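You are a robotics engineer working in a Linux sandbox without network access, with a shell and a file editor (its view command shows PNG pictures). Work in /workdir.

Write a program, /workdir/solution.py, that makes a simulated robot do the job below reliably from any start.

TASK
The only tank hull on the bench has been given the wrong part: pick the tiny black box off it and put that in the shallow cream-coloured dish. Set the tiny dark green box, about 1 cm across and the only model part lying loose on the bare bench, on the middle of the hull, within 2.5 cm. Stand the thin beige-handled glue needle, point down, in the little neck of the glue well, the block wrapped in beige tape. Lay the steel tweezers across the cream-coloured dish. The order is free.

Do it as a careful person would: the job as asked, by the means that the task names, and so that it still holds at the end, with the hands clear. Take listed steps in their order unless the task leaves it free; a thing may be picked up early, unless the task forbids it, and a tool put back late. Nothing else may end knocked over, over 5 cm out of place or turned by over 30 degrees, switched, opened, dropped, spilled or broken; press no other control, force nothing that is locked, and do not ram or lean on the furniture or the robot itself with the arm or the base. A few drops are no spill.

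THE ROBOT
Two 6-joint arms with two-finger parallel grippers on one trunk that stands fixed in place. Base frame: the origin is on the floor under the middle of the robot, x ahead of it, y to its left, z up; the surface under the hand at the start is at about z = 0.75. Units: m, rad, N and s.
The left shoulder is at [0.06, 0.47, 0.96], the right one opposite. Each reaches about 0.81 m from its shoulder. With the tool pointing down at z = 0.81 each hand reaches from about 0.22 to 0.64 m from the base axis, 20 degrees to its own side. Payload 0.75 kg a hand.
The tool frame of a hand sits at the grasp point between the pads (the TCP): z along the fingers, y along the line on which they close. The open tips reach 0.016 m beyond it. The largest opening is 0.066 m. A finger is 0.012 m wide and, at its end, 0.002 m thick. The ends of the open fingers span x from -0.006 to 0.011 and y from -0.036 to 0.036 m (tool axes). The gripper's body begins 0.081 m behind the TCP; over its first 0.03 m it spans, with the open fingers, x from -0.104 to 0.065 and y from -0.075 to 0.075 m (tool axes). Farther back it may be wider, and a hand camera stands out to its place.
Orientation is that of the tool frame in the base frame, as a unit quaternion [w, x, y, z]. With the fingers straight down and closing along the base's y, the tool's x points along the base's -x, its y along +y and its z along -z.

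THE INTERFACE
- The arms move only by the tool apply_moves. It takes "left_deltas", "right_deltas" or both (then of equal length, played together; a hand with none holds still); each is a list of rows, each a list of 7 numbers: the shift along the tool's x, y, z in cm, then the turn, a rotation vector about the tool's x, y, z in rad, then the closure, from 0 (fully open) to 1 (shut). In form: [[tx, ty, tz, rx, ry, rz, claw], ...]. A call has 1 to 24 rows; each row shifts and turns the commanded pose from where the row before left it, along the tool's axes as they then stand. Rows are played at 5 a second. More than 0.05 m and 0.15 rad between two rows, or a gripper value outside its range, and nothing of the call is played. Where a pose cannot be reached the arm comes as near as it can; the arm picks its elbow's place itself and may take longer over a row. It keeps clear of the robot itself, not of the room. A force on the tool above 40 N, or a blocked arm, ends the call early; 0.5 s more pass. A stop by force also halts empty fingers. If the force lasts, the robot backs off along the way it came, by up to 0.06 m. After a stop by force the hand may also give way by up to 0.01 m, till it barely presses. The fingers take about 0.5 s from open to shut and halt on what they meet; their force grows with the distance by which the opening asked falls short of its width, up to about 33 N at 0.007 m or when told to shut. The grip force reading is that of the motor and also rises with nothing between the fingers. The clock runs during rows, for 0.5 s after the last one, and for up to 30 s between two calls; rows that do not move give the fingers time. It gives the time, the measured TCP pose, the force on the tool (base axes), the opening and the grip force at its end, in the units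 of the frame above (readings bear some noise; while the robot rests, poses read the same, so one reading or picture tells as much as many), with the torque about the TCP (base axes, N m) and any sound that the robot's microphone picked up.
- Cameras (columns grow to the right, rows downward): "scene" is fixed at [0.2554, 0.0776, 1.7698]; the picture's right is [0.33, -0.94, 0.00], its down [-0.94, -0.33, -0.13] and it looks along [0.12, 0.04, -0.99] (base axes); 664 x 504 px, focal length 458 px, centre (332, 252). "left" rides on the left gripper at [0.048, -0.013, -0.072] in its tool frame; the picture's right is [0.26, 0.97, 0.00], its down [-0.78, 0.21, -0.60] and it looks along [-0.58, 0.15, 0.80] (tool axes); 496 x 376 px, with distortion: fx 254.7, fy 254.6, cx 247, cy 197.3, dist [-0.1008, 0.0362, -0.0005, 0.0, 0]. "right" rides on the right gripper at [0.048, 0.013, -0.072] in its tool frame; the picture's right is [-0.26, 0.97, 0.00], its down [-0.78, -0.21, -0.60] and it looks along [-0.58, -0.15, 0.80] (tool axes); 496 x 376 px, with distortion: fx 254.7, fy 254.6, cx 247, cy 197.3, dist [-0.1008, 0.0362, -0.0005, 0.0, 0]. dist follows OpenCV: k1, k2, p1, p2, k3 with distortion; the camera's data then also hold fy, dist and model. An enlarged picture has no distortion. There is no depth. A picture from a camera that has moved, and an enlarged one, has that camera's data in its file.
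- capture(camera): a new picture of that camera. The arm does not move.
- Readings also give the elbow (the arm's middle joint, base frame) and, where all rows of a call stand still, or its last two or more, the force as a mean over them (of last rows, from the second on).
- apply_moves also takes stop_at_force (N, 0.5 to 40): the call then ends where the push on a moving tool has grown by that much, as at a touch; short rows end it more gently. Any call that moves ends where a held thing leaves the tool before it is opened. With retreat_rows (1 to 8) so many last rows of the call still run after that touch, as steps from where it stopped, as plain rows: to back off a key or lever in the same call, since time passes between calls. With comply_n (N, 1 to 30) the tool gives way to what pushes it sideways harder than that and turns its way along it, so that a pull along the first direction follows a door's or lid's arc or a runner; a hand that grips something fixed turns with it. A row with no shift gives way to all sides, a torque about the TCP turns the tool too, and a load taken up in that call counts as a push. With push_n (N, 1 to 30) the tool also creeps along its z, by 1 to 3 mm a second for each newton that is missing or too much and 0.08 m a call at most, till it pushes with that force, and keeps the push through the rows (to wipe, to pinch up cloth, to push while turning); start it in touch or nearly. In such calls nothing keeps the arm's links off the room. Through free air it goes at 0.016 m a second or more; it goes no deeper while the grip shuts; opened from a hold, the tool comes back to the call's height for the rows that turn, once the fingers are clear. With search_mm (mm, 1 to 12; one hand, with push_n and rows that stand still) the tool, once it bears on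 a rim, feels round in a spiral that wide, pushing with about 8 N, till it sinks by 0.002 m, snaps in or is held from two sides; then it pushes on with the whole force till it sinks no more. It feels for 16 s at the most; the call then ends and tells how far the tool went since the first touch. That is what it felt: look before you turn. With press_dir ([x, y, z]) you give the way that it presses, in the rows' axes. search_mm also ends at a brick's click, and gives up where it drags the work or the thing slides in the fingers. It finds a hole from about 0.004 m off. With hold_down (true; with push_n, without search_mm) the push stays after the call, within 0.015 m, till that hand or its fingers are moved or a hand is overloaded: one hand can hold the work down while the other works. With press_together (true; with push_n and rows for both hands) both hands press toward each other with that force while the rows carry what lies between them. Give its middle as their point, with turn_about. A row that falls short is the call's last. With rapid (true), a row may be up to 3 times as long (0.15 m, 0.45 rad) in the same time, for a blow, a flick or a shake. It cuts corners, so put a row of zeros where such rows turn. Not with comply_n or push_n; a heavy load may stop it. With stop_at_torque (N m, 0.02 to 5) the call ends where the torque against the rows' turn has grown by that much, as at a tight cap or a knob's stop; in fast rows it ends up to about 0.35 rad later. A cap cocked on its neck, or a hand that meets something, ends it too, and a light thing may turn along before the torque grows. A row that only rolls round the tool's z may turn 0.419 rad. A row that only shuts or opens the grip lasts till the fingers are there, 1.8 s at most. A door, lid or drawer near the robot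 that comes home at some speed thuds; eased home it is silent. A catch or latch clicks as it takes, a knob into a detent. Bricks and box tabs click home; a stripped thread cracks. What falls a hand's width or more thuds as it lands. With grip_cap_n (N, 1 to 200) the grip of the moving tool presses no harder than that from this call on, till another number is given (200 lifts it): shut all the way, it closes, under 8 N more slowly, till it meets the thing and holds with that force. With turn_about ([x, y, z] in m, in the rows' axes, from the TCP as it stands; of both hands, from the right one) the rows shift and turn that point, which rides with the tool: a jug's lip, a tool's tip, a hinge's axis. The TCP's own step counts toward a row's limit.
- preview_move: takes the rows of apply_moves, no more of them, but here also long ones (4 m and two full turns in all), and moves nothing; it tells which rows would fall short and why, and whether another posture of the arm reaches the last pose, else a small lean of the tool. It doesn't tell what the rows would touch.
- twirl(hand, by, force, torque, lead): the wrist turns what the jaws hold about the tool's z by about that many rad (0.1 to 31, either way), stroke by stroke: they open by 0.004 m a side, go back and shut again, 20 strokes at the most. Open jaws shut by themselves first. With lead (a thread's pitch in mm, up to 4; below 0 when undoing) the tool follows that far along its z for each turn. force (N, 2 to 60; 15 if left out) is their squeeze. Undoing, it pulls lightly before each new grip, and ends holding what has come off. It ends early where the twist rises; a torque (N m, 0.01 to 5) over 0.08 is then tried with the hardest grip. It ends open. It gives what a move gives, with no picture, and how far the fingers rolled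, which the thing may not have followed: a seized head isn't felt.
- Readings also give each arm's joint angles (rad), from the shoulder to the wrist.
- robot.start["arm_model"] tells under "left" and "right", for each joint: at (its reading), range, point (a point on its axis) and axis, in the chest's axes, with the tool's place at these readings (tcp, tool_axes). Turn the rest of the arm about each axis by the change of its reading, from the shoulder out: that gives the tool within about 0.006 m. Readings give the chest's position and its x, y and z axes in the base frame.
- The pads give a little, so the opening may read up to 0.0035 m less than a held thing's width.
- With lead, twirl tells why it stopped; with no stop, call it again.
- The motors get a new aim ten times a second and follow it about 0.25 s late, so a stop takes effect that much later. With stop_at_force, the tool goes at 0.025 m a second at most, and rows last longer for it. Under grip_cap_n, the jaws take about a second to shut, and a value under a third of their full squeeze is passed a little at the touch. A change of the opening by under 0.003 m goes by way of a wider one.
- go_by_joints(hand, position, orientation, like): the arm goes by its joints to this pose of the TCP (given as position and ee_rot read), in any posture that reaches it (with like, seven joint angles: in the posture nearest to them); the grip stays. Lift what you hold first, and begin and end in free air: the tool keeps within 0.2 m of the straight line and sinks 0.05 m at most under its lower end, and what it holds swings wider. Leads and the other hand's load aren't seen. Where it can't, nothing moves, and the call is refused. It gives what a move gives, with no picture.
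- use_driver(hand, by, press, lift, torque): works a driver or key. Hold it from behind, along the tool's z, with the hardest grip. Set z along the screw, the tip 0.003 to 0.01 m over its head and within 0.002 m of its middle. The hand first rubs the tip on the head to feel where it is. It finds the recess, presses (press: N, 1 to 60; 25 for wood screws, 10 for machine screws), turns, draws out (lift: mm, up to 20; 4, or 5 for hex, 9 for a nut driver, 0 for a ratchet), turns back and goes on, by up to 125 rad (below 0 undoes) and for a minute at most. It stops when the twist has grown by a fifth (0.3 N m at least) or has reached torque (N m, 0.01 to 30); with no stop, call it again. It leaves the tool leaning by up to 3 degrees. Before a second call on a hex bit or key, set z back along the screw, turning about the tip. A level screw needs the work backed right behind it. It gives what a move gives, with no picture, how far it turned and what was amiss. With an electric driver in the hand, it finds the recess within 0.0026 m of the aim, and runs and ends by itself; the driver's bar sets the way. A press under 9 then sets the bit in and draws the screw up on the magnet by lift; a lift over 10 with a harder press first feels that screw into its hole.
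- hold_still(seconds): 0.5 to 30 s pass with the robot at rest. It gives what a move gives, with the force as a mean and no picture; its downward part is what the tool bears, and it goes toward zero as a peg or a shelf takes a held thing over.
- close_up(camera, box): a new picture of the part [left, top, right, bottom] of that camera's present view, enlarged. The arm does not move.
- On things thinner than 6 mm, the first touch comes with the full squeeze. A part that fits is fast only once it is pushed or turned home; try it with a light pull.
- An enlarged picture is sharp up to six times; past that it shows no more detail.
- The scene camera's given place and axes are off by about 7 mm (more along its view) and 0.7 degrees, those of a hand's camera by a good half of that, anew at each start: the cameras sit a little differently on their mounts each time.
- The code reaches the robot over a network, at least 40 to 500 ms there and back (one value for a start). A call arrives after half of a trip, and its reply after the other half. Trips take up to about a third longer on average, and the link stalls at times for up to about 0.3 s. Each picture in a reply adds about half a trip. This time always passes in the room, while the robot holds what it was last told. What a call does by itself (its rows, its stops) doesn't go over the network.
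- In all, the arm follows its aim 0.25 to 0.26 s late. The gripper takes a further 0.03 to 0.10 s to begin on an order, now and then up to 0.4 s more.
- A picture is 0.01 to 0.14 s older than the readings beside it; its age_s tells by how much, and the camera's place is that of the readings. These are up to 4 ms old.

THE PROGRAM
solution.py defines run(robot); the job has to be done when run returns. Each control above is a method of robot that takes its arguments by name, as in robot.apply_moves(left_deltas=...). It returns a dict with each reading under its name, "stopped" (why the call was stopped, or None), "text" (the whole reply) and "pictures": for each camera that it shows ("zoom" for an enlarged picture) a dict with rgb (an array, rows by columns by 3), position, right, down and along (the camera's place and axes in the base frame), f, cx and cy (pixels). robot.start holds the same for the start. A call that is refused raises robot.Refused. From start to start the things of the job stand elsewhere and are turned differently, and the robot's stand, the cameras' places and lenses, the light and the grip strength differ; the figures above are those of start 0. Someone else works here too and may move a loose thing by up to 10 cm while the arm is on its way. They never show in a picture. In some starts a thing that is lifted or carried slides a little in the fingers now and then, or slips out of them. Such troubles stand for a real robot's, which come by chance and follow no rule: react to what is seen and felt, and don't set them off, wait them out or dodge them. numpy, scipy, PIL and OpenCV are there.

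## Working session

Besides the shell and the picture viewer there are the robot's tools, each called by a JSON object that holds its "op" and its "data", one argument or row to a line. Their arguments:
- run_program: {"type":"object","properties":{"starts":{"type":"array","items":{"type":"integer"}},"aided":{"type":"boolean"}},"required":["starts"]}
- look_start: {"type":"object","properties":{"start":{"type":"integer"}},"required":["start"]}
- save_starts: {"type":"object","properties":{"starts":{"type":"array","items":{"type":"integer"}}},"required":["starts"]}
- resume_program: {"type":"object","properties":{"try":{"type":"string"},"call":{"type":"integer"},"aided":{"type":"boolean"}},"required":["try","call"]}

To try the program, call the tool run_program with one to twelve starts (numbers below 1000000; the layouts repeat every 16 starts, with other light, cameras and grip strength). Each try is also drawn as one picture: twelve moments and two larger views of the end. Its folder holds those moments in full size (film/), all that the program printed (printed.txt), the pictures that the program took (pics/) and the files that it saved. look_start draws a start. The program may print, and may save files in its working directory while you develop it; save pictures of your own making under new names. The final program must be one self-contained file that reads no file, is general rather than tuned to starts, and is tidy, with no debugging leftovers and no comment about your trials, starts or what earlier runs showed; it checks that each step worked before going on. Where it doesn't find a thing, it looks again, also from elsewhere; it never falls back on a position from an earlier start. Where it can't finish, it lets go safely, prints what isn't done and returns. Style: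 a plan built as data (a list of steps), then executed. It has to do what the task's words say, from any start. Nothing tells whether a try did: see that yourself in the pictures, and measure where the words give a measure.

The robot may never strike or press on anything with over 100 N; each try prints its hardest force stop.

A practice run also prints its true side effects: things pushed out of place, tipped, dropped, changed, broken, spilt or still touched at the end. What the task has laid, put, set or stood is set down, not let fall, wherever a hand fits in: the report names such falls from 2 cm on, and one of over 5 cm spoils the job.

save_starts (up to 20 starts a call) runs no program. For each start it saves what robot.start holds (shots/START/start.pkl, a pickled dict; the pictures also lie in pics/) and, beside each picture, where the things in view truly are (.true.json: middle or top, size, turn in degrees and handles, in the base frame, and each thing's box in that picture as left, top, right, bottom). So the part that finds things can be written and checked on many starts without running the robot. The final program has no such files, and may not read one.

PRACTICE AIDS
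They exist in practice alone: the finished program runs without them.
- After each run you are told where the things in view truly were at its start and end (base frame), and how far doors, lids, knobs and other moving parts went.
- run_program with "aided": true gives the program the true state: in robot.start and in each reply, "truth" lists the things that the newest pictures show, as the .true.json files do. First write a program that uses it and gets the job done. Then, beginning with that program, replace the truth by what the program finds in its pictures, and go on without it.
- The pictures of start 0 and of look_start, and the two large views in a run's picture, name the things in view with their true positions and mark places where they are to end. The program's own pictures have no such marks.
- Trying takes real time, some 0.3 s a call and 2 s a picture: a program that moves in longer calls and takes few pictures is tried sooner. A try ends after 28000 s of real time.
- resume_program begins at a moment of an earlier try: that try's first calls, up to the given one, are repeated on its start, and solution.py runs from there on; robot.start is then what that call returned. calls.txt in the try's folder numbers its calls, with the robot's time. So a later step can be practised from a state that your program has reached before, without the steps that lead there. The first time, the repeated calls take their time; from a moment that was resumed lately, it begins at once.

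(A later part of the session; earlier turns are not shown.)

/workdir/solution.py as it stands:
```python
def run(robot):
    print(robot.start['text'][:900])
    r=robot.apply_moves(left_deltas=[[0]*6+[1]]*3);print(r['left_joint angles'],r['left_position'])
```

```bash
cd /workdir; cat src/35_find.py src/36_things.py src/40_calib.py
```

```text
# ---------------------------------------------------------------- finding things

def ramp(values, none, full):
    return np.clip((values - none) / (full - none), 0.0, 1.0)


def share(samples, allowed=0.3):
    """The mean of each row of samples; unseen ones beyond the allowed part count as zero."""
    seen = np.isfinite(samples).sum(1)
    return np.nansum(samples, 1) / np.maximum(seen, (1 - allowed) * samples.shape[1])


def patch(us, vs):
    """Pattern points in millimetres: u along a thing, v across it."""
    return np.array(list(itertools.product(np.atleast_1d(us), np.atleast_1d(vs)))) / 1000


def ring(radius, count=24):
    angles = np.arange(count) * 2 * np.pi / count
    return np.stack([np.cos(angles), np.sin(angles)], -1) * radius / 1000


def search(sheet, score, where, spacing, turns=1, period=np.pi, least=0.5, most=1):
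    """Places and turns at which a pattern scores best. `score` is given a way to sample images under it."""
    def rate(poses):
        def probe(image, pattern):
            cos, sin = np.cos(poses[:, 2:]), np.sin(poses[:, 2:])
            u, v = pattern.T
            return sheet.sample(image, np.stack([poses[:, :1] + u * cos - v * sin, poses[:, 1:2] + u * sin + v * cos], -1))

        return np.nan_to_num(score(probe))

    stride = max(1, int(round(sheet.px(spacing))))
    spots = sheet.grid.world(np.argwhere((where & sheet.seen)[::stride, ::stride])[:, ::-1] * stride)[:, :2]
    if not len(spots):
        return []
    poses = np.array([(*spot, angle) for spot in spots for angle in np.arange(turns) * period / turns])
    scores = np.concatenate([rate(poses[k:k + 30000]) for k in range(0, len(poses), 30000)])
    nudges = np.array(list(itertools.product(range(-2, 3), range(-2, 3), range(-2, 3) if turns > 1 else [0])))
    found = []
    for _ in range(most + 3):
        pose = poses[np.argmax(scores)]
        if scores.max() < 0.4 * least:
            break
        turned = np.cos((poses[:, 2] - pose[2]) * 2 * np.pi / period) < 0
        scores[(np.linalg.norm(poses[:, :2] - pose[:2], axis=1) < 4 * spacing) & ~turned] = 0
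        for scale in (0.5, 0.5, 0.25, 0.12):
            trials = pose + nudges * scale * np.array([spacing, spacing, period / turns])
            rated = rate(trials)
            pose = trials[rated > rated.max() - 0.004].mean(0)
        found.append(Thing(at=at_height(pose, sheet.z), angle=pose[2], score=float(rated.max())))
    kept = []
    for thing in sorted(found, key=lambda t: -t.score):
        if thing.score >= least and all(apart(thing.at, other.at) > 4 * spacing for other in kept):
            kept.append(thing)
    return kept[:most]


def best(things):
    return things[0] if things else None


def sheet_of(pictures, z, step, around=None, radius=None):
    return Sheet(Grid(WORK_LOW, WORK_HIGH, step) if around is None else Grid.around(around, radius, step), z, pictures)


DECK, RIM, DISH_FLOOR, WELL_TOP, NECK_TOP, LID_TOP = (BENCH + h for h in (0.013, 0.013, 0.0015, 0.026, 0.039, 0.131))
DISH_RADIUS, BOX_HEIGHT, TWEEZERS_HALF = 0.0475, 0.003, 0.07
HANDLE_HALF, HANDLE_RADIUS, WIRE = 0.012, 0.002, 0.044


def greenness(sheet, length):
    return sheet.smooth(sheet.yellow - 2 * sheet.red, length)


def find_hull(pictures, around=None, radius=None):
    """A dull green deck between two dark tracks."""
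    sheet = sheet_of(pictures, DECK, 0.001, around, radius)
    dark = ramp(sheet.light, -0.45, -0.75)
    deck = dark * ramp(greenness(sheet, 0.0012), 0.09, 0.19)
    along = np.linspace(-40, 40, 9)

    def score(probe):
        body = np.minimum(share(probe(deck, patch(along, [-12, -6, 6, 12]))),
                          share(probe(dark - deck, patch(along, [-18, -16.5, 16.5, 18]))) + 0.2)
        ends = share(np.c_[probe(dark, patch([-48, -45, 45, 48], [-16, 0, 16])),
                           probe(1 - dark, patch([-58, -53, 53, 58], [-16, 0, 16]))], 0.5)
        return body * ends * (0.5 + 0.5 * share(probe(1 - dark, patch(along, [-32, 32])), 0.5))

    return best(search(sheet, score, sheet.smooth(deck, 0.005) > 0.5, 0.004, 18, least=0.45))


def find_dish(pictures, around=None, radius=None):
    """A cream disc with nothing of that colour just outside it."""
    sheet = sheet_of(pictures, RIM, 0.001, around, radius)
    cream = ramp(sheet.smooth(sheet.yellow, 0.0007), 0.12, 0.27)
    inside, outside = (np.concatenate([ring(r, 32) for r in radii]) for radii in ((38, 43, 46), (49, 52, 57)))

    def score(probe):
        return share(probe(cream, inside), 0.45) * share(probe(1 - cream, outside), 0.45)

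    return best(search(sheet, score, sheet.smooth(cream, 0.03) > 0.25, 0.005, least=0.68))


def find_boxes(pictures, colour, level, around=None, radius=None):
    """Tiny boxes of this colour lying at that level, those on the barest ground first."""
    sheet = sheet_of(pictures, level + 0.7 * BOX_HEIGHT, 0.0005 if radius is None else max(0.0002, radius / 300), around, radius)
    light, green = sheet.smooth(sheet.light, 0.0003), greenness(sheet, 0.0004)
    likeness = np.where(sheet.seen, -np.maximum(light, -1.7) + (2 if colour == "green" else -2) * green, 0).astype(np.float32)
    raised = cv2.morphologyEx(likeness, cv2.MORPH_TOPHAT, square(sheet.px(0.011)))
    peak = cv2.dilate(sheet.smooth(raised, 0.001), square(sheet.px(0.008)))
    blobs = grow(shrink(raised > np.maximum(0.58 * peak, 0.25), sheet.px(0.0007)), sheet.px(0.0007))
    bare = ((light > -0.6) & (abs(sheet.yellow) < 0.12)).astype(np.float32)
    boxes = []
    for outline in cv2.findContours(blobs.astype(np.uint8), cv2.RETR_LIST, cv2.CHAIN_APPROX_NONE)[0]:
        corners = sheet.grid.world(cv2.boxPoints(cv2.minAreaRect(outline)), level)
        short, long = sorted(np.diff(corners[:3], axis=0), key=np.linalg.norm)
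        width, length = (np.linalg.norm(side) + sheet.grid.step for side in (short, long))
        filled = cv2.contourArea(outline) * sheet.grid.step ** 2 / (np.linalg.norm(np.cross(short, long)) + 1e-12)
        if not (0.0062 < length < 0.0115 and 0.0025 < width < min(0.008, length / 1.1) and filled > 0.7):
            continue
        at = corners.mean(0)
        shade, tint = (np.median(sheet.sample(image, at[:2] + ring(1)[None])) for image in (light, green))
        whole = np.isfinite(sheet.sample(light, at[:2] + ring(5.5)[None])).all()
        if whole and ((tint > 0.31 and shade < -0.85) if colour == "green" else (tint < 0.14 and shade < -1.2)):
            ground = share(sheet.sample(bare, at[:2] + np.r_[ring(9), ring(14), ring(20), ring(28)][None]), 0.6)[0]
            boxes.append(Thing(at=at, angle=bearing(long), width=width, length=length, score=ground))
    return sorted(boxes, key=lambda box: -box.score)


def on_deck(box, hull, within=0.04):
    offset = turn(-hull.angle * UP) @ (box.at - hull.at)
    return abs(offset[0]) < within and abs(offset[1]) < 0.0125


def find_tweezers(pictures, around, radius, level, least, within=9.0):
    """A narrow V, darker than the bench and greyer than the dish; its angle points from the hinge to the tips."""
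    sheet = sheet_of(pictures, level + 0.003, 0.001, around, radius)
    ground = np.minimum(cv2.morphologyEx(sheet.yellow, cv2.MORPH_CLOSE, square(sheet.px(0.012))), 0.36)
    thin = np.where(ground > 0.25, ramp(ground - sheet.yellow, 0.05, 0.15),
                    ramp(sheet.darker(0.016), 0.05, 0.22) * (abs(sheet.smooth(sheet.red, 0.001)) < 0.1)).astype(np.float32)
    plain = 1 - np.maximum(thin, ramp(sheet.light, -0.7, -1.0) * (ground < 0.25))
    along = np.linspace(-66, 66, 20)
    spread = np.interp(along, [-70, -45, 0, 70], [0, 0.8, 3.3, 6.8])

    def blades(extra):
        return np.stack([np.r_[along, along], np.r_[spread + extra, -spread - extra]], -1) / 1000

    near = np.maximum(thin, 0.8 * cv2.dilate(thin, disc(2)))

    def score(probe):
        ends = share(np.c_[probe(near, patch(-68, 0)), probe(near, patch(67, [-6.5, 6.5])),
                           probe(1 - thin, patch([-74, -80], 0)), probe(1 - thin, patch([74, 80], [-7, 7]))], 0.6)
        return share(probe(near, blades(0))) * share(probe(plain, np.r_[blades(8), blades(12)])) * (0.7 + 0.3 * ends)

    where = (near > 0.5) & (sheet.smooth(plain, 0.015) > 0.45) & (sheet.smooth(thin, 0.003) > 0.2)
    if around is not None:
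        where &= sheet.near(around, within)
    return best(search(sheet, score, where, 0.003, 90, 2 * np.pi, least=least))


def find_needle(pictures, around=None, radius=None, level=BENCH):
    """A beige handle with a fine wire; it is placed by its handle, and its angle points to the tip."""
    sheet = sheet_of(pictures, level + HANDLE_RADIUS, 0.0005, around, radius)
    handle = ramp(sheet.darker(0.009), 0.08, 0.22) * ramp(sheet.smooth(sheet.yellow, 0.0005), 0.3, 0.48)
    wire = ramp(sheet.darker(0.003), 0.04, 0.14)
    near = np.maximum(wire, 0.8 * cv2.dilate(wire, disc(3)))
    clear = 1 - np.maximum(wire, handle)
    along = np.linspace(15, 52, 12)

    def score(probe):
        grip = share(probe(handle, patch(np.linspace(-11, 11, 9), [-1, 0, 1])))
        ends = share(probe(1 - handle, patch([-15, -13, 13, 15], [-1.3, 1.3])))
        sides = share(probe(clear, np.r_[patch(along, [-3.5, 3.5]), patch([-9, -3, 3, 9], [-5, 5])]))
        return grip * share(probe(near, patch(along, 0)), 0.5) * sides * (0.6 + 0.4 * ends)

    return best(search(sheet, score, sheet.smooth(handle, 0.0015) > 0.5, 0.0015, 120, 2 * np.pi, least=0.5))


def find_upright_needle(pictures, around, radius, wire):
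    """A needle hanging point down with this much wire in sight; the rays to its handle's lower end and along the wire."""
    eye = pictures[0].p
    toward = unit(at_height(eye - around, 0.0))
    axes = np.array([UP, np.cross(toward, UP), toward])
    middle = axes @ around
    sheet = Sheet(Grid.around(middle, radius + 0.05, 0.0004, axes), middle[2], pictures)
    handle = ramp(sheet.smooth(sheet.yellow, 0.0004), 0.4, 0.6) * ramp(sheet.light, -0.35, -0.55)
    light = sheet.smooth(sheet.light, 0.0002)
    left, right = light - np.roll(light, 3, axis=1), light - np.roll(light, -3, axis=1)
    ridge = ramp(np.minimum(abs(left), abs(right)) * (left * right > 0), 0.03, 0.2)
    near = np.maximum(ridge, 0.8 * cv2.dilate(ridge, disc(2)))
    along = np.linspace(2, 1000 * wire, 24)

    def score(probe):
        grip = share(probe(handle, np.r_[patch([-1, -2, -3, -4], [-1, 0, 1]), patch([-8, -12, -16], 0)]))
        end = share(probe(1 - handle, np.r_[patch([1, 2, 3], [-1.2, 1.2]), patch([-1.5, -3], [-3.2, 3.2])]))
        return grip * end * (0.2 + 0.8 * share(probe(near, patch(along, 0))))

    where = (sheet.smooth(handle, 0.0008) > 0.4) & sheet.near(middle, radius)
    found = [n for n in search(sheet, score, where, 0.0012, 180, 2 * np.pi, least=0.35, most=3) if np.cos(n.angle) < -0.5]
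    if not found:
        return None
    return Thing(eye=eye, score=found[0].score,
                 rays=[unit((found[0].at + length * heading(found[0].angle)) @ axes - eye) for length in (0.0, wire)])


def find_neck(pictures, around=None, radius=None):
    """A pale ring round a darker hole, with beige tape all about it."""
    sheet = sheet_of(pictures, NECK_TOP, 0.0006 if radius is None else max(0.0002, radius / 300), around, radius)
    light, yellow = sheet.smooth(sheet.light, 0.0002), sheet.smooth(sheet.yellow, 0.0005)
    grey, beige = ramp(yellow, 0.3, 0.15), ramp(yellow, 0.2, 0.35)

    def score(probe):
        rim = probe(light, ring(5.8))
        step = share(ramp(rim - probe(light, ring(4.4)), 0.0, 0.3) + ramp(rim - probe(light, ring(3.0)), 0.0, 0.3)) / 2
        return step * share(probe(grey, ring(5.8))) * share(probe(beige, np.r_[ring(15), ring(19)]), 0.5)

    where = (sheet.smooth(grey, 0.002) > 0.5) & (sheet.smooth(beige, 0.012) > 0.45)
    return best(search(sheet, score, where, 0.0012, least=0.45))


def well_direction(pictures, neck):
    """Which way the well's long side runs; its tape is a little greener than that on the bench."""
    sheet = sheet_of(pictures, WELL_TOP, 0.001, neck.at, 0.07)
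    yellow = sheet.smooth(sheet.yellow, 0.001)
    hue, beige = sheet.smooth(sheet.red, 0.001) / np.maximum(yellow, 0.2), yellow > 0.3
    alike = beige * ramp(hue - np.median(hue[beige & sheet.near(neck.at, 0.02)]), 0.045, 0.015)
    ends = patch(np.r_[-52:-26:2, 28:54:2], np.arange(-18, 19, 2))
    angles = np.radians(np.arange(0, 180, 5))
    return angles[np.argmax(share(sheet.sample(alike, np.array([neck.at[:2] + ends @ turn(-a * UP)[:2, :2] for a in angles]))))]


def find_lids(pictures):
    """The plain pale tops of the bottles, which are what stands tallest here."""
    sheet = sheet_of(pictures, LID_TOP, 0.001)
    pale = ramp(sheet.light, -0.1, 0.02) * ramp(sheet.smooth(sheet.yellow + sheet.red, 0.001), 0.02, 0.06) * (sheet.red < 0.1)

    def score(probe):
        step = probe(sheet.light, ring(11.5)) - probe(sheet.light, ring(16.5))
        return share(probe(pale, np.r_[ring(5), ring(12)])) * share(ramp(step, 0.0, 0.08))

    return search(sheet, score, sheet.smooth(pale, 0.005) > 0.6, 0.003, least=0.8, most=4)


# ---------------------------------------------------------------- calibration

MARK_GRID = Grid(WORK_LOW, WORK_HIGH, 0.001)
MARK_WEIGHTS = np.float32([1.0, 2.5, 2.5])
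# Likely sizes of the errors: an arm's joints, its camera's place and turn; the scene camera's place and turn.
ARM_SPREADS = np.r_[[0.02] * 3, [0.04] * 3, [0.004] * 3, [0.007] * 3]
SCENE_SPREADS = np.r_[0.007, 0.007, 0.012, [0.01] * 3]


def landmarks(sheet):
    """Pixels of the bench's map with enough pattern round them to be found again."""
    pattern = sheet.tone * MARK_WEIGHTS
    strength = sum(cv2.cornerMinEigenVal(blur(pattern[..., k], 0.8), 9, 3) for k in range(3))
    grain = np.median(strength[sheet.seen])
    busy = blur((sheet.light < -0.3).astype(np.float32), 30) > 0.5
    strength[~shrink(sheet.seen, 12) | busy] = 0
    strength[:25] = strength[-25:] = strength[:, :25] = strength[:, -25:] = 0
    peaks = np.argwhere((strength == cv2.dilate(strength, disc(6))) & (strength > 2.5 * grain))[:, ::-1]
    return peaks[np.argsort(-strength[peaks[:, 1], peaks[:, 0]])[:450]]


def rough_shift(chart, view):
    """How far a hand picture has to slide over the map to fit it as a whole."""
    def small(sheet):
        pattern = np.clip(sheet.tone, -1.0, [0.0, 1.0, 1.0]).astype(np.float32) * MARK_WEIGHTS
        return cv2.resize(pattern, None, fx=0.25, fy=0.25, interpolation=cv2.INTER_AREA)

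    reach = 20
    near = view.seen & (np.linalg.norm(view.grid.points() - view.eye, axis=-1) < 1.5 * (view.eye[2] - BENCH))
    weight = cv2.resize(near.astype(np.float32), None, fx=0.25, fy=0.25, interpolation=cv2.INTER_AREA)
    padded = cv2.copyMakeBorder(small(chart), *[reach] * 4, cv2.BORDER_CONSTANT, value=0)
    fit = np.nan_to_num(cv2.matchTemplate(padded, small(view), cv2.TM_CCOEFF_NORMED, mask=weight), posinf=0)
    column, row = cv2.minMaxLoc(fit)[3]
    return -0.004 * np.array([row - reach, column - reach, 0.0])


def find_marks(chart, marks, camera, reach, half=8):
    """Which landmarks this hand picture shows, and at which pixels."""
    view = Sheet(MARK_GRID, BENCH, [camera])
    wanted, shown = chart.tone * MARK_WEIGHTS, view.tone * MARK_WEIGHTS
    whole = cv2.erode(view.seen.astype(np.uint8), np.ones((2 * half + 1,) * 2, np.uint8)) > 0
    near = np.linalg.norm(MARK_GRID.world(marks) - camera.p, axis=1) < 2.2 * (camera.p[2] - BENCH)
    found, places = [], []
    for index in np.flatnonzero(near & whole[marks[:, 1], marks[:, 0]]):
        u, v = marks[index]
        span = half + reach
        fit = cv2.matchTemplate(shown[v - span:v + span + 1, u - span:u + span + 1],
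                                wanted[v - half:v + half + 1, u - half:u + half + 1], cv2.TM_CCOEFF_NORMED)
        fit[~whole[v - reach:v + reach + 1, u - reach:u + reach + 1]] = -1
        _, best, _, (x, y) = cv2.minMaxLoc(fit)
        if best > 0.7 and 0 < x < 2 * reach and 0 < y < 2 * reach and fit[y - 1:y + 2, x - 1:x + 2].min() > -1:
            fine = [0.5 * (a - b) / (a - 2 * best + b - 1e-9) for a, b in (fit[y, [x - 1, x + 1]], fit[[y - 1, y + 1], x])]
            found.append(index)
            places.append((u + x - reach + fine[0], v + y - reach + fine[1]))
    return np.array(found, int), camera.project(MARK_GRID.world(np.reshape(places, (-1, 2))))


def adjust(misses, spreads, values, heights, owners, tolerances):
    """Robust least squares over the camera errors (`values`) and the landmarks' heights."""
    count, rows = len(values), np.arange(2 * len(owners))
    for tolerance in tolerances:
        if tolerance <= 3:
            levels = np.arange(0, 0.042, 0.001)
            costs = [np.bincount(owners, np.log1p((misses(values, np.full(len(heights), level)) ** 2).sum(1) / tolerance ** 2),
                                 len(heights)) + (level > 0) for level in levels]
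            heights = levels[np.argmin(costs, axis=0)] * (np.bincount(owners, minlength=len(heights)) > 1)
        miss = misses(values, heights)
        J = np.zeros((len(rows), count + len(heights)))
        for k, step in enumerate(np.diag(spreads) * 1e-3):
            J[:, k] = (misses(values + step, heights) - miss).ravel() / step[k]
        J[rows, count + np.repeat(owners, 2)] = (misses(values, heights + 1e-5) - miss).ravel() / 1e-5
        weight = np.repeat(4 / (1 + (miss ** 2).sum(1) / tolerance ** 2) ** 1.5, 2)
        prior = np.r_[1 / spreads ** 2, 2 / ((0.0005 * tolerance) ** 2 + heights ** 2)]
        step = np.linalg.solve(J.T @ (J * weight[:, None]) + np.diag(prior),
                               -J.T @ (weight * miss.ravel()) - prior * np.r_[values, heights])
        values, heights = values + step[:count], heights + step[count:]
    return values, heights


def calibrate(arm, scene, views, spreads):
    """Set the arm's errors so that its views agree with the map; returns the map's error and how many sightings agree."""
    def fit(values, sightings, tolerances):
        def misses(trial, heights):
            points = scene[0].shifted(trial[12:]).on_level(pixels, BENCH + heights)
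            return np.concatenate([arm.true_camera(view, trial[:12]).project(points[found]) - places
                                   for view, (found, places) in zip(views, sightings)])

        owners = np.concatenate([found for found, _ in sightings])
        values, heights = adjust(misses, spreads, values, np.zeros(len(marks)), owners, tolerances)
        return values, int((np.linalg.norm(misses(values, heights), axis=1) < 1.5).sum())

    values, agreeing = np.zeros(len(spreads)), 0
    for rough in (True, False):
        chart = Sheet(MARK_GRID, BENCH, [camera.shifted(values[12:]) for camera in scene])
        marks = landmarks(chart)
        pixels = scene[0].shifted(values[12:]).project(MARK_GRID.world(marks))
        placed = [arm.true_camera(view, values[:12]) for view in views]
        if rough:
            placed = [view.placed(view.p + rough_shift(chart, Sheet(MARK_GRID, BENCH, [view])), view.R) for view in placed]
        sightings = [find_marks(chart, marks, view, 14 if rough else 8) for view in placed]
        values, agreeing = fit(values, sightings, [40, 20, 10, 5, 3, 2, 1.5] if rough else [5, 3, 2, 1.5, 1, 1, 1])
    arm.errors = values[:12]
    return values[12:], agreeing
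```

```bash
cd /workdir; cat src/50_job.py src/55_locate.py
```

```text
# ---------------------------------------------------------------- what is known of the bench

ASIDE = {"left": (np.array([0.2, 0.72, 0.98]), tool_axes(1.06)), "right": (np.array([0.3, -0.5, 1.0]), tool_axes(0.0))}
ASIDE_LOADED = np.array([0.27, 0.52, BENCH + 0.035])
# Views that register a hand's camera: the spot looked at, then facing, pitch and roll in degrees.
TOURS = {
    "left": [((0.46, 0.27), 0, 0, 0), ((0.36, 0.20), -20, -15, 15), ((0.32, 0.13), -90, -30, 0), ((0.32, 0.13), -60, -10, -15),
             ((0.43, 0.17), -90, 0, 0), ((0.38, 0.15), -150, -10, 0), ((0.38, 0.15), 45, -10, 10), ((0.38, 0.15), 90, -20, 0),
             ((0.32, 0.13), 0, -30, 0), ((0.36, 0.10), -30, 25, 0), ((0.35, 0.12), -75, 25, 0), ((0.42, 0.22), -100, 0, 25),
             ((0.40, 0.20), -45, 0, -25)],
    "right": [((0.34, 0.10), 55, 25, 0), ((0.34, 0.10), 70, 0, 15), ((0.36, 0.12), 85, 20, 0), ((0.34, 0.10), 110, 0, -15),
              ((0.32, 0.10), 110, 25, 0)],
}
SEARCH_SPOTS = [at_height(spot, BENCH) for spot in itertools.product((0.32, 0.46, 0.6), (0.05, 0.19, 0.33))]


def viewpoint(arm, point, R, distance, slant):
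    """Where the fingertips go so that the camera sees a point this far off, `slant` from the fingers' direction."""
    sight = unit([-slant, -0.1 * np.sign(arm.mount[0][1]), 1.0])
    return point - R @ (distance * sight + arm.mount[0] - TIP)


class Job:
    """The working arm, the arm that lends its camera, and where things were last seen."""

    def __init__(self, robot):
        self.robot = robot
        self.arm, self.helper = Arm(robot, "left"), Arm(robot, "right")
        self.scene_error = np.zeros(6)
        self.map = None
        self.lids = []
        self.seen = {}
        self.fresh = set()
        self.held = None

    def placed(self, name):
        return name in self.seen and self.seen[name].placed

    def blocks(self, *without):
        if self.map is None:
            return [TALL_THINGS]
        blocks = [block(lid.at, radius, top) for lid in self.lids for radius, top in ((0.03, 0.868), (0.018, 0.888))]
        for name, thing in self.seen.items():
            if name not in without:
                blocks += SHAPES[name](thing)
        return blocks

    def load(self):
        return self.held.points if self.held else NO_LOAD

    def go(self, p, R, *without, margin=0.012):
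        travel(self.arm, p, R, self.blocks(*without), self.load(), margin)
        self.check_hold()

    def room(self, p, R, gap, *without):
        """How clear of other things the hand would be at this pose; None if the arm does not reach it."""
        if self.arm.posture(p, R) is None:
            return None
        return min(clearance(p + BODY_POINTS @ R.T, self.blocks() + [LOW_THINGS]),
                   clearance(p + np.r_[finger_points(gap), self.load()] @ R.T, self.blocks(*without)))

    def check_hold(self):
        if self.held and self.arm.opening < self.held.thinnest:
            name, self.held = self.held.name, None
            raise Trouble(f"the {name} is not in the fingers")

    def rise(self):
        """Lift the hand straight up until it and its load are clear of everything."""
        p, R = self.arm.true_pose()
        points = p + outline(self.arm, self.load()) @ R.T
        height = next((h for h in np.arange(0, 0.07, 0.005) if clearance(points + h * UP, self.blocks() + [LOW_THINGS]) > 0.006), 0.07)
        path = self.arm.line(p + height * UP, R, 0.008, partly=True)
        if height and path:
            self.arm.follow(path)

    def park(self, arm):
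        p, R = ASIDE[arm.side]
        if np.linalg.norm(arm.true_pose()[0] - p) > 0.05:
            travel(arm, p, R, self.blocks(), margin=0.03)

    def step_aside(self):
        """Take both hands out of the scene camera's view; a load stays low over the bench."""
        self.rise()
        self.park(self.helper)
        if self.held:
            self.go(ASIDE_LOADED, tool_axes(0.0, self.held.pitch))
        else:
            self.park(self.arm)

    def scene(self):
        self.step_aside()
        whole = Camera(self.robot.capture(camera="scene")["pictures"]["scene"])
        return [camera.shifted(self.scene_error) for camera in [whole] + scene_tiles(self.robot, whole, WORK_LOW, WORK_HIGH)]

    def tour(self, arm):
        views = []
        for spot, *angles in TOURS[arm.side]:
            R = tool_axes(*np.radians(angles))
            places = [viewpoint(arm, at_height(spot, BENCH), R, distance, 0.26 if angles[1] < 20 else 0.1)
                      for distance in np.arange(0.2, 0.5, 0.005)]
            place = min(places, key=lambda p: abs(p[2] - TALL_THINGS.top - 0.035))
            if arm.posture(place, R) is not None:
                travel(arm, place, R, [TALL_THINGS])
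                views.append(arm.look())
        return views

    def register(self):
        """Make the scene camera and both arms agree on where things are."""
        self.scene_error = np.zeros(6)
        scene = self.scene()
        self.scene_error, agreeing = calibrate(self.arm, scene, self.tour(self.arm), np.r_[ARM_SPREADS, SCENE_SPREADS])
        DEBUG and print('cal', agreeing, np.degrees(self.arm.errors[:6]).round(1))
        if agreeing < 200:
            raise Trouble("the hand's pictures do not agree with the map")
        self.park(self.arm)
        scene = [camera.shifted(self.scene_error) for camera in scene]
        _, agreeing = calibrate(self.helper, scene, self.tour(self.helper), np.r_[ARM_SPREADS, 1e-3 * SCENE_SPREADS])
        DEBUG and print('cal', agreeing, np.degrees(self.helper.errors[:6]).round(1))

    def update(self, name, pictures, around=None, radius=None):
        thing = FINDERS[name](self, pictures, around, radius)
        DEBUG and print('  see', name, thing and (thing.at.round(4).tolist(), round(np.degrees(thing.angle)), round(float(thing.score), 2), getattr(thing, 'placed', '')))
        if thing:
            self.seen[name] = thing
            self.fresh.add(name)
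        return thing

    def survey(self):
        self.map = self.scene()
        lids = find_lids(self.map)
        self.lids = lids if len(lids) >= len(self.lids) else self.lids + lids
        self.fresh = set()
        for name in FINDERS:
            if not (self.held and self.held.name == name):
                self.update(name, self.map)

    def view(self, point, R, distance, slant, radius):
        """Bring the camera to bear on a point, with the hand turned as near to R as there is room for."""
        options = sorted(itertools.product((0, 0.02, 0.05, 0.09), (0, 0.2, -0.2, 0.4, -0.4), (0, 0.2, -0.2, 0.4, -0.4)),
                         key=lambda option: 8 * option[0] + abs(option[1]) + abs(option[2]))
        for farther, pitch, roll in options:
            leaning = R @ turn([roll, pitch, 0])
            p = viewpoint(self.arm, point, leaning, distance + farther, slant)
            points = p + np.r_[finger_points(self.arm.gap), self.load()] @ leaning.T
            if points[:, 2].min() > LOW_THINGS.top + 0.005 and (self.room(p, leaning, self.arm.gap) or 0) > 0.012:
                self.go(p, leaning)
                return self.arm.examine(point, radius)
        raise Trouble(f"there is no room to look at {np.round(point, 3)}")

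    def find(self, name):
        """Where the scene camera has not shown a thing, look for it with the hand's camera."""
        if name in self.fresh:
            return
        if not self.held:
            self.arm.grip(FULL_GAP)
        for spot in [self.seen[known].at for known in (name, "dish", "hull") if known in self.seen] + SEARCH_SPOTS:
            try:
                pictures = self.view(spot, tool_axes(bearing(spot - self.arm.chain.points[0]), 0.1), 0.19, 0.3, 0.07)
            except Trouble:
                continue
            if self.update(name, pictures, spot, 0.11):
                return
        raise Trouble(f"the {name} is not to be seen")


def locate_box(colour):
    def locate(job, pictures, around, radius):
        hull, dish = job.seen.get("hull"), job.seen.get("dish")

        def on_hull(box):
            return hull and on_deck(box, hull)

        def in_dish(box):
            return dish and apart(box.at, dish.at) < DISH_RADIUS

        def loose(box):
            return box.score > 0.6 and not in_dish(box)

        # Only a close look tells the black box from the other parts in the dish.
        places = [(DECK, on_hull), (BENCH, loose)] + [(DISH_FLOOR, in_dish)] * (colour == "black" and around is not None)
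        for level, belongs in places:
            area = (hull.at, 0.055) if hull and level == DECK and around is None else (around, radius)
            for box in filter(belongs, find_boxes(pictures, colour, level, *area)):
                box.placed = belongs is in_dish if colour == "black" else belongs is on_hull and apart(box.at, hull.at) < 0.018
                return box
        return None

    return locate


def locate_tweezers(job, pictures, around, radius):
    dish = job.seen.get("dish")
    tweezers = dish and find_tweezers(pictures, dish.at, 0.12, RIM, 0.58, DISH_RADIUS)
    if tweezers:
        along, across, _ = abs(turn(-tweezers.angle * UP) @ (tweezers.at - dish.at))
        tweezers.level = RIM
        tweezers.placed = across < 0.025 and along + np.sqrt(DISH_RADIUS ** 2 - across ** 2) < TWEEZERS_HALF - 0.005
        return tweezers
    tweezers = find_tweezers(pictures, around, radius, BENCH, 0.9 if around is None else 0.8)
    if tweezers:
        tweezers.level, tweezers.placed = BENCH, False
    return tweezers


def locate_needle(job, pictures, around, radius):
    needle = find_needle(pictures, around, radius)
    if needle:
        needle.standing = needle.placed = False
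    return needle


def locate_dish(job, pictures, around, radius):
    """The dish, and the spot in it that is farthest from the parts that lie there."""
    dish = find_dish(pictures, around, radius)
    if dish:
        sheet = sheet_of(pictures, DISH_FLOOR, 0.001, dish.at, 0.05)
        free = sheet.seen & sheet.near(dish.at, 0.039) & (sheet.darker(0.05) < 0.55)
        space = cv2.distanceTransform(free.astype(np.uint8), cv2.DIST_L2, 5)
        dish.spot = sheet.grid.world(cv2.minMaxLoc(space)[3], DISH_FLOOR)
    return dish


def locate_well(job, pictures, around, radius):
    neck = find_neck(pictures, around, radius)
    if neck:
        neck.angle = well_direction(pictures, neck)
    return neck


FINDERS = {
    "hull": lambda job, *where: find_hull(*where),
    "dish": locate_dish,
    "well": locate_well,
    "black box": locate_box("black"),
    "green box": locate_box("green"),
    "tweezers": locate_tweezers,
    "needle": locate_needle,
}
SHAPES = {
    "hull": lambda hull: [block(hull.at, 0.022, BENCH + 0.018, 0.034 * heading(hull.angle))],
    "dish": lambda dish: [block(dish.at, DISH_RADIUS, RIM)],
    "well": lambda neck: [block(neck.at, 0.026, WELL_TOP, 0.032 * heading(neck.angle)), block(neck.at, 0.008, NECK_TOP)],
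    "black box": lambda box: [],
    "green box": lambda box: [],
    "tweezers": lambda t: [block(t.at, 0.007, t.level + 0.009, (TWEEZERS_HALF - 0.005) * heading(t.angle))],
    "needle": lambda needle: [block(needle.at, 0.022, NECK_TOP + 0.035)] * needle.standing,
}
```

```bash
cd /workdir; cat src/60_steps.py src/70_run.py dev/dbg.py dev/build.sh
```

```text
# ---------------------------------------------------------------- picking up and setting down

SQUEEZE = 12.0
HOVER = 0.025


def choose_axes(job, point, gap, options, *without, offset=np.zeros(3)):
    """Of (cost, facing, pitch, roll), the cheapest and roomiest way to bring `offset` of the tool to a point."""
    chosen, lowest = None, np.inf
    for cost, *angles in sorted(options):
        if cost >= lowest:
            break
        R = tool_axes(*angles)
        p = point - R @ offset
        room = job.room(p, R, gap, *without)
        if room is None or room < 0.002 or job.arm.posture(p + HOVER * UP, R) is None:
            continue
        cost += 80 * max(0.0, 0.015 - room) + 0.05 * abs(job.arm.posture(p, R)[5])
        if cost < lowest:
            chosen, lowest = Thing(R=R, facing=angles[0], pitch=angles[1], roll=angles[2], cost=cost), cost
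    if chosen is None:
        raise Trouble(f"there is no room for the hand at {np.round(point, 3)}")
    DEBUG and print('  axes', np.degrees([chosen.facing, chosen.pitch, chosen.roll]).round(), round(lowest, 2))
    return chosen


def leanings(facings, pitches, rolls, liked=0.0):
    """Options for choose_axes from (cost, facing) pairs and from pitches and rolls in degrees."""
    return [(cost + abs(pitch - liked) + 1.5 * abs(roll), facing, pitch, roll)
            for cost, facing in facings for pitch in np.radians(pitches) for roll in np.radians(rolls)]


def any_facing(step):
    return [(0.0, facing) for facing in np.radians(np.arange(-165, 120, step))]


def touch_down(arm, point, R, gap):
    """Lower the fingertips onto the surface at this point, until they bear on it lightly."""
    opened, closed = (-(finger_points(width) @ R.T)[:, 2].min() for width in (gap, 0.004))
    for _ in range(3):
        arm.move(point + (opened + 0.006) * UP, R, within=0.0014, stride=0.008)
        for depth in (0.002, 0.004, 0.006, 0.008):
            left = arm.move(point + (closed - depth) * UP, R, stride=0.003, touching=True)
            if -left[2] > 0.0026 + opened - closed:
                break
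        DEBUG and print('  touch', depth, (left * 1e3).round(1), 'level', round((-depth - left[2] + closed - opened) * 1e3, 1))
        if apart(left, (0, 0)) < 0.0035:
            break


def lift(job, height):
    p, R = job.arm.true_pose()
    job.arm.move(p + height * UP, R, stride=0.008)
    job.check_hold()


def grasp(job, name, point, axes, gap, **held):
    arm = job.arm
    arm.grip(gap)
    job.go(point + HOVER * UP, axes.R, name, margin=0.006)
    touch_down(arm, point, axes.R, gap)
    arm.grip(0.0, grip_cap_n=SQUEEZE)
    DEBUG and print('  gap', arm.opening, arm.reply['left_grasp_force'])
    job.held = Thing(name=name, pitch=axes.pitch, **held)
    del job.seen[name]
    lift(job, HOVER)
    DEBUG and print('  gap', arm.opening, arm.reply['left_grasp_force'])


def set_down(job, point, axes, wider):
    job.go(point + HOVER * UP, axes.R, margin=0.006)
    touch_down(job.arm, point, axes.R, 0.004)
    job.check_hold()
    DEBUG and print('  gap', job.arm.opening)
    job.held = None
    job.arm.grip(job.arm.opening + wider)
    lift(job, HOVER)
    job.arm.grip(FULL_GAP)


def set_aside(job, facings):
    """Lay what is held on the nearest part of the bench that is bare enough for it."""
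    sheet = sheet_of(job.map, BENCH, 0.004)
    bare = sheet.seen & (sheet.smooth(sheet.light, 0.004) > -0.3) & (abs(sheet.yellow) < 0.15)
    space = cv2.distanceTransform(bare.astype(np.uint8), cv2.DIST_L2, 5) * sheet.grid.step
    needed = 0.025 + np.linalg.norm(job.load(), axis=1).max(initial=0.02)
    here = job.arm.true_pose()[0]
    for spot in sorted(sheet.grid.points()[::4, ::4][space[::4, ::4] > needed], key=lambda spot: apart(spot, here)):
        try:
            axes = choose_axes(job, spot, 0.03, leanings(facings, [np.degrees(job.held.pitch)], [0]))
        except Trouble:
            continue
        return set_down(job, spot, axes, 0.02)
    raise Trouble(f"there is no bare place for the {job.held.name}")


def steady(job, name, look, radius):
    """Look at a thing from near by, and again from its new place if it has moved."""
    for _ in range(4):
        before = job.seen[name]
        thing = job.update(name, look(before), before.at, radius)
        if thing is None:
            raise Trouble(f"the {name} is not where it was")
        if apart(thing.at, before.at) < 0.012:
            return thing
    raise Trouble(f"the {name} does not stay in its place")


# ---------------------------------------------------------------- the boxes

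def pick_box(job, name):
    gap = 0.017

    def axes_for(box):
        facings = [(0.0 if k % 2 == 0 else 0.8, box.angle + k * np.pi / 2) for k in range(4)]
        return choose_axes(job, box.at, gap, leanings(facings, (0, 10, -10, 20, -20), (0, 10, -10)), *["hull"] * int(box.at[2] == DECK))

    job.arm.grip(FULL_GAP)
    box = steady(job, name, lambda box: job.view(box.at, axes_for(box).R, 0.125, 0.35, 0.02), 0.04)
    grasp(job, name, box.at, axes_for(box), gap, thinnest=0.0012, points=NO_LOAD)


def put_box(job, name, holder, spot, facings):
    def axes_for(thing):
        pitches = np.degrees(job.held.pitch) + np.array([0, 8, -8, 16, -16])
        return choose_axes(job, spot(thing), 0.012, leanings(facings(thing), pitches, (0, 8, -8), job.held.pitch), holder)

    from_above = job.seen[holder]
    thing = steady(job, holder, lambda thing: job.view(thing.at, axes_for(thing).R, 0.135, 0.25, 0.05), 0.17)
    if holder == "dish" and apart(thing.at, from_above.at) < 0.004:
        thing = from_above
    set_down(job, spot(thing), axes_for(thing), 0.007)
    box = job.update(name, job.arm.examine(spot(thing), 0.02), spot(thing), 0.03)
    if not (box and box.placed):
        raise Trouble(f"the {name} is not seen on the {holder}")


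def put_in_dish(job, name):
    put_box(job, name, "dish", lambda dish: dish.spot, lambda dish: any_facing(30))


def put_on_hull(job, name):
    put_box(job, name, "hull", lambda hull: hull.at, lambda hull: [(0.0, hull.angle + side * np.pi / 2) for side in (-1, 1)])


# ---------------------------------------------------------------- the tweezers

def pick_tweezers(job, name):
    gap = 0.024

    def axes_for(tweezers):
        facings = [(0.0, tweezers.angle), (0.0, tweezers.angle + np.pi)]
        options = leanings(facings, np.arange(-45, 46, 5), np.arange(-35, 36, 5))
        return choose_axes(job, at_height(tweezers.at, tweezers.level), gap, options, name, *["dish"] * int(tweezers.level == RIM))

    job.arm.grip(FULL_GAP)
    tweezers = steady(job, name, lambda tweezers: job.view(tweezers.at, axes_for(tweezers).R, 0.19, 0.45, 0.075), 0.19)
    axes = axes_for(tweezers)
    points = np.linspace(-TWEEZERS_HALF, TWEEZERS_HALF, 9)[:, None] * heading(tweezers.angle) @ axes.R
    grasp(job, name, at_height(tweezers.at, tweezers.level), axes, gap, thinnest=0.0005, points=points)


def lay_tweezers(job, name):
    def axes_for(dish):
        return choose_axes(job, dish.at, 0.024, leanings(any_facing(15), [np.degrees(job.held.pitch)], (0, 8, -8, 16, -16)), "dish")

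    dish = steady(job, "dish", lambda dish: job.view(dish.at, axes_for(dish).R, 0.135, 0.25, 0.05), 0.17)
    set_down(job, dish.at, axes_for(dish), 0.02)


# ---------------------------------------------------------------- the needle

SIDE_VIEWS = np.radians([50, 115, 65, 100])
WELL_DEPTH = 0.035


def needle_points(shoulder, along):
    """Points from the end of the needle's handle to its tip; the shoulder is where the wire begins."""
    return shoulder + np.linspace(-2 * HANDLE_HALF, WIRE, 12)[:, None] * along


def pick_needle(job, name):
    """Grip the handle so that the wire runs forward from the fingers and can be swung to point down."""
    gap, liked = 0.015, np.radians(-20)

    def grip_point(needle):
        return at_height(needle.at, BENCH) + 0.002 * heading(needle.angle)

    def axes_for(needle):
        forward = leanings([(0.0, needle.angle + np.pi)], np.arange(-30, -5, 4), (0, 8, -8), liked)
        anyhow = leanings([(3.0, needle.angle), (3.0, needle.angle + np.pi)], (0, 10, 20, -10), (0, 10, -10))
        return choose_axes(job, grip_point(needle), gap, forward + anyhow)

    job.arm.grip(FULL_GAP)
    needle = steady(job, name, lambda n: job.view(n.at + 0.02 * heading(n.angle), axes_for(n).R, 0.16, 0.3, 0.045), 0.14)
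    axes = axes_for(needle)
    along = heading(needle.angle) @ axes.R
    grasp(job, name, grip_point(needle), axes, gap, thinnest=0.001, points=needle_points((HANDLE_HALF - 0.002) * along, along))


def sight_needle(job, shoulder, wire):
    """The needle's shoulder and direction over the well, from two side views by the other hand's camera."""
    helper, neck, sightings = job.helper, job.seen["well"].at, []
    facing_now = bearing(helper.true_pose()[1][:, 2])
    for facing in [*sorted(SIDE_VIEWS[:2], key=lambda f: abs(f - facing_now)), *SIDE_VIEWS[2:]]:
        R = tool_axes(facing, np.radians(32))
        p = viewpoint(helper, neck + 0.025 * UP, R, 0.25, 0.3)
        if any(abs(facing - other.facing) < 0.5 for other in sightings) or helper.posture(p, R) is None:
            continue
        if np.linalg.norm(helper.true_pose()[0] - p) > 0.015:
            travel(helper, p, R, [TALL_THINGS])
        pictures = helper.examine((neck + shoulder) / 2, 0.022 + 0.4 * np.linalg.norm(shoulder - neck))
        seen = find_neck(pictures, neck, 0.03)
        if seen is None:
            DEBUG and print('  no neck')
            continue
        swing = turn(np.cross(unit(seen.at - pictures[0].p), unit(neck - pictures[0].p)))
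        sighting = find_upright_needle([camera.placed(camera.p, swing @ camera.R) for camera in pictures], shoulder, 0.025, wire)
        DEBUG and print('  side', round(np.degrees(facing)), ((seen.at - neck) * 1e3).round(1), round(seen.score, 2), sighting and round(sighting.score, 2))
        if sighting:
            sighting.facing = facing
            sightings.append(sighting)
        if len(sightings) == 2:
            across = [np.eye(3) - np.outer(s.rays[0], s.rays[0]) for s in sightings]
            at = np.linalg.solve(sum(across), sum(a @ s.eye for a, s in zip(across, sightings)))
            direction = unit(np.cross(*(np.cross(*s.rays) for s in sightings)))
            DEBUG and print('  needle', ((at - shoulder) * 1e3).round(1), direction.round(3), round(np.linalg.norm(across[0] @ (at - sightings[0].eye)) * 1e3, 1))
            if np.linalg.norm(across[0] @ (at - sightings[0].eye)) < 0.002:
                return at, -np.sign(direction[2]) * direction
            sightings.pop(0)
    raise Trouble("the needle is not seen over the well")


def check_needle(job, wire):
    """See how the needle now sits in the fingers; returns how far its ends have moved there."""
    before = job.held.points
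    p, R = job.arm.true_pose()
    shoulder, direction = sight_needle(job, p + R @ (before[-1] - WIRE * unit(before[-1] - before[0])), wire)
    job.held.points = needle_points((shoulder - p) @ R, direction @ R)
    return np.linalg.norm(job.held.points - before, axis=1).max()


def upright_axes(job, neck):
    """The tool's axes that hang the needle straight down, and how deep it can go in with them."""
    along = job.held.points[-1] - job.held.points[0]
    upright, choices = np.arctan2(along[0], along[2]), []
    options = [(abs(facing + 0.8) / 4 + 8 * lean, facing, upright - lean, 0.0)
               for facing in np.radians(np.arange(-105, 16, 15)) for lean in (0.0, 0.08)]
    for slide in (0.004, 0.009, 0.014):
        with contextlib.suppress(Trouble):
            axes = choose_axes(job, neck - (WELL_DEPTH - slide) * UP, 0.03, options, "well", offset=job.held.points[-1])
            choices.append((axes.cost + 60 * slide, WELL_DEPTH - slide, axes.R))
    if not choices or along[0] < 0:
        pointing = np.pi / 2 - np.pi * (along[0] > 0)
        set_aside(job, [(abs(turned), pointing + turned) for turned in (0.0, 0.4, -0.4, 0.8, -0.8)])
        raise Trouble("the needle needs a new grip")
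    return min(choices, key=lambda choice: choice[0])[1:]


def stand_needle(job, name):
    arm, neck = job.arm, job.seen["well"].at

    def tip_at(height):
        return neck + height * UP - R @ job.held.points[-1]

    for _ in range(6):
        depth, R = upright_axes(job, neck)
        job.go(tip_at(0.016), R, margin=0.01)
        if check_needle(job, WIRE - 0.005) > 0.008:
            continue
        arm.move(tip_at(0.005), R, within=0.0012, stride=0.006)
        arm.move(tip_at(-0.01), R, stride=0.003)
        job.check_hold()
        check_needle(job, WIRE - 0.014)
        tip = arm.true_pose()[0] + arm.true_pose()[1] @ job.held.points[-1]
        DEBUG and print('  tip', ((tip - neck) * 1e3).round(1))
        if apart(tip, neck) < 0.0052 and tip[2] < NECK_TOP - 0.004:
            break
        lift(job, 0.025)
    else:
        raise Trouble("the needle does not go into the neck")
    arm.move(tip_at(-depth), R, stride=0.004, touching=True)
    job.held = None
    needle = job.seen[name] = Thing(at=neck, standing=True, placed=False)
    arm.grip(0.012)
    arm.grip(0.035)
    arm.move(arm.true_pose()[0] - 0.04 * R[:, 2], R)
    shoulder, _ = sight_needle(job, neck + (WIRE - WELL_DEPTH) * UP, 0.006)
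    needle.placed = apart(shoulder, neck) < 0.011 and 0 < shoulder[2] - NECK_TOP < 0.025


# ---------------------------------------------------------------- the plan

Step = collections.namedtuple("Step", "thing holder pick put wording")
PLAN = [
    Step("black box", "dish", pick_box, put_in_dish, "put the black box in the dish"),
    Step("green box", "hull", pick_box, put_on_hull, "set the green box on the middle of the hull"),
    Step("tweezers", "dish", pick_tweezers, lay_tweezers, "lay the tweezers across the dish"),
    Step("needle", "well", pick_needle, stand_needle, "stand the needle in the glue well"),
]
TRIES = 6


def attempt(job, action, *arguments):
    """Whether the action went through; if not, the reason is printed and the hold is checked."""
    try:
        action(*arguments)
        return True
    except (Trouble, job.robot.Refused) as trouble:
        print(f"Trouble: {trouble}")
    with contextlib.suppress(Trouble, job.robot.Refused):
        job.arm.grip(job.arm.gap)
        job.check_hold()
    return False


def do_step(job, step):
    if not job.held:
        job.find(step.thing)
        if job.placed(step.thing):
            return
    job.find(step.holder)
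    if not job.held:
        step.pick(job, step.thing)
    step.put(job, step.thing)


def let_go(job):
    for _ in range(3):
        if job.held:
            attempt(job, job.rise)
            attempt(job, set_aside, job, any_facing(30))


def run(robot):
    job = Job(robot)
    tries = collections.Counter()
    registered = any(attempt(job, job.register) for _ in range(3))
    while registered and any(attempt(job, job.survey) for _ in range(3)):
        waiting = [step for step in PLAN if not job.placed(step.thing) and tries[step] < TRIES]
        step = next((step for step in waiting if not job.held or job.held.name == step.thing), None)
        if step is None:
            break
        tries[step] += 1
        DEBUG and print('==', step.thing, tries[step], job.arm.reply['t'])
        attempt(job, do_step, job, step)
        if tries[step] == TRIES:
            let_go(job)
    let_go(job)
    attempt(job, job.step_aside)
    for step in PLAN:
        print("Done:" if job.placed(step.thing) else "Not done:", step.wording)
DEBUG = 1
_run = run
def run(robot):
    import builtins, sys, time, traceback
    out = open('full.txt', 'w'); real = builtins.print; t0 = time.time()
    def pr(*a, **k):
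        real(*a, file=out, flush=True)
        if str(a[0]).startswith(('Trouble', 'Not done')): real(*a)
    globals()['print'] = pr
    try: _run(robot)
    except Exception: pr('Trouble CRASH', traceback.format_exc()[-700:])
    real('real s', round(time.time() - t0))
#!/bin/bash
cd /workdir; cat src/[0-9]*.py "$@" > solution.py; python3 -m py_compile solution.py
```

{"op": "resume_program", "data": {
  "try": "012_start0",
  "call": 186
}}

```text
start 0: the program ran to its end; ended at 346 s after 1 calls; force stops 0; side effects: glue needle is still touched; picture: runs/014_start0/film.png
truly, at the start (base frame, m): glue needle middle [0.32, 0.136, 0.752], turned 0.0 degrees; taped glue well middle [0.327, 0.0, 0.769], turned -90.0 degrees; stowage box middle [0.43, 0.17, 0.765], turned -90.0 degrees; dish flaps top [0.495, 0.288, 0.751], turned 132.0 degrees; stowage box middle [0.388, 0.277, 0.751], turned -45.0 degrees; glue-stained reject hull middle [0.43, 0.17, 0.759], turned 0.0 degrees; steel tweezers middle [0.668, 0.197, 0.754], turned 152.0 degrees; taped flap dish middle [0.495, 0.288, 0.756], turned 132.0 degrees; lid middle [0.474, -0.002, 0.868], turned 70.0 degrees; lid middle [0.5, 0.05, 0.878], turned -134.0 degrees; glue bottle middle [0.474, -0.002, 0.811], turned 70.0 degrees; glue remover bottle middle [0.5, 0.05, 0.816], turned -134.0 degrees; hatch cover middle [0.383, -0.066, 0.752], turned -90.0 degrees; hatch cover middle [0.395, -0.06, 0.752], turned -50.0 degrees; black dipping cap middle [0.274, 0.023, 0.754], turned -90.0 degrees; hatch cover middle [0.404, -0.069, 0.755], turned -20.0 degrees
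truly, at the end (base frame, m): taped glue well middle [0.327, 0.0, 0.769], turned -90.0 degrees; stowage box middle [0.499, 0.31, 0.753], turned -15.0 degrees; dish flaps top [0.495, 0.287, 0.751], turned 132.0 degrees; stowage box middle [0.438, 0.163, 0.765], turned 90.0 degrees; glue-stained reject hull middle [0.44, 0.165, 0.759], turned 0.0 degrees; steel tweezers middle [0.483, 0.293, 0.767], turned 166.0 degrees; taped flap dish middle [0.495, 0.287, 0.756], turned 132.0 degrees; hook dish middle [0.261, -0.063, 0.757], turned -90.0 degrees; plate dish middle [0.33, -0.134, 0.757], turned -90.0 degrees; wheel dish middle [0.407, -0.079, 0.757], turned -90.0 degrees; lid middle [0.474, -0.002, 0.868], turned 70.0 degrees; glue bottle middle [0.474, -0.002, 0.811], turned 70.0 degrees; lid middle [0.5, 0.05, 0.878], turned -134.0 degrees; glue remover bottle middle [0.5, 0.05, 0.816], turned -134.0 degrees; domed cream lid middle [0.484, -0.091, 0.779], turned -90.0 degrees; hair tie middle [0.483, -0.094, 0.752]
truly, parts that move: dial turns from 0 (shut) to 355 (open) degrees: 0 at the start, 0 to 0 on the way, 0 at the end; tweezer arm turns from 0 (shut) to 6 (open) degrees: -0 at the start, -0 to 6.1 on the way, -0 at the end
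t: 344.9
left_position: [0.298, 0.0021, 0.8532]
left_ee_rot: [0.34, 0.542, 0.749, -0.174]
left_force: [5.3, -6.6, 0.7]
left_wrist_torque: [0.41, 0.2, -0.14]
left_finger_gap: 0.003
left_grasp_force: 14.4
left_joint angles: [1.101, 0.415, 0.0, 1.958, 0.197, -0.017, -0.351]
left_elbow: [0.1396, 0.3111, 1.2116]
right_position: [0.3015, -0.4967, 1.0195]
right_ee_rot: [0.02, 0.006, 0.999, 0.026]
right_force: [0.6, -0.7, 0.6]
right_wrist_torque: [-0.03, 0.03, 0.04]
right_finger_gap: 0.0659
right_grasp_force: 0.3
right_joint angles: [-0.159, -0.396, 0.0, 2.103, 0.059, 1.403, -0.157]
right_elbow: [0.0003, -0.4619, 1.2599]
left joints allow a turn about the tool's z of: [3.665, -3.84]
chest position: [-0.0002, 0.0, 0.96]
chest axes: [[1.0, 0.0, 0.0], [0.0, 1.0, 0.0], [0.0, 0.0, 1.0]]
[1.103, 0.415, 0.0, 1.96, 0.194, -0.017, -0.346] [0.2977, 0.0021, 0.8531]
```

```bash
cd /workdir; tail -30 runs/012_start0/full.txt | cut -c1-200 | head -5; grep -n "== needle" -A22 runs/012_start0/full.txt | head -60 | cut -c1-220; sed -n 176,195p runs/012_start0/calls.txt | cut -c1-330; ls runs/012_start0 | head -20
```

```text
== needle 1 296.9
  axes [270. -22.   0.] 0.06
  see needle ([0.355, 0.1719, 0.752], 82, 0.53, False)
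  axes [262. -18.   0.] 0.27
  see needle ([0.3584, 0.1808, 0.752], 82, 0.89, False)
69:== needle 1 296.9
70-  axes [270. -22.   0.] 0.06
71-  see needle ([0.355, 0.1719, 0.752], 82, 0.53, False)
72-  axes [262. -18.   0.] 0.27
73-  see needle ([0.3584, 0.1808, 0.752], 82, 0.89, False)
74-  axes [262. -22.   8.] 0.42
75-  touch 0.004 [-0.1 -1.  -5.2] level 0.5
76-  gap 0.0034 14.6
77-  gap 0.0034 14.3
78-  axes [-45.  68.   0.] 0.02
79-  axes [-45.  68.   0.] 0.02
80-  axes [-45.  68.   0.] 0.02
81-  side 50 [-0.5 -1.1  0. ] 0.74 0.87
82-  side 115 [ 1.8 -1.9  0. ] 0.87 0.92
83-  needle [ 0.6 -0.4 -0.6] [ 0.038 -0.395  0.918] 0.5
84-Trouble: row 1 steps farther than a row can; nothing moved
85-Trouble: row 1 steps farther than a row can; nothing moved
86-Trouble: row 1 steps farther than a row can; nothing moved
87-Trouble: row 1 steps farther than a row can; nothing moved
88-  axes [-45. -22.   0.] 0.39
89-Trouble: row 1 steps farther than a row can; nothing moved
90-  axes [-45. -22.   0.] 0.39
91-Trouble: row 1 steps farther than a row can; nothing moved
176 322.1 s close_up
177 327.3 s apply_moves
178 329.2 s apply_moves
179 330.6 s apply_moves
180 331.8 s apply_moves
181 333.4 s apply_moves
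182 335.1 s apply_moves
183 337.4 s apply_moves
184 339.4 s apply_moves
185 343.8 s apply_moves
186 344.9 s apply_moves
187 349.5 s apply_moves
188 349.6 s capture
189 349.8 s close_up
190 354.5 s apply_moves
191 354.6 s capture
192 354.7 s close_up
193 356.3 s apply_moves
194 361.3 s apply_moves
195 362.8 s apply_moves
calls.txt
film
film.png
full.txt
pics
printed.txt
solution.py
```

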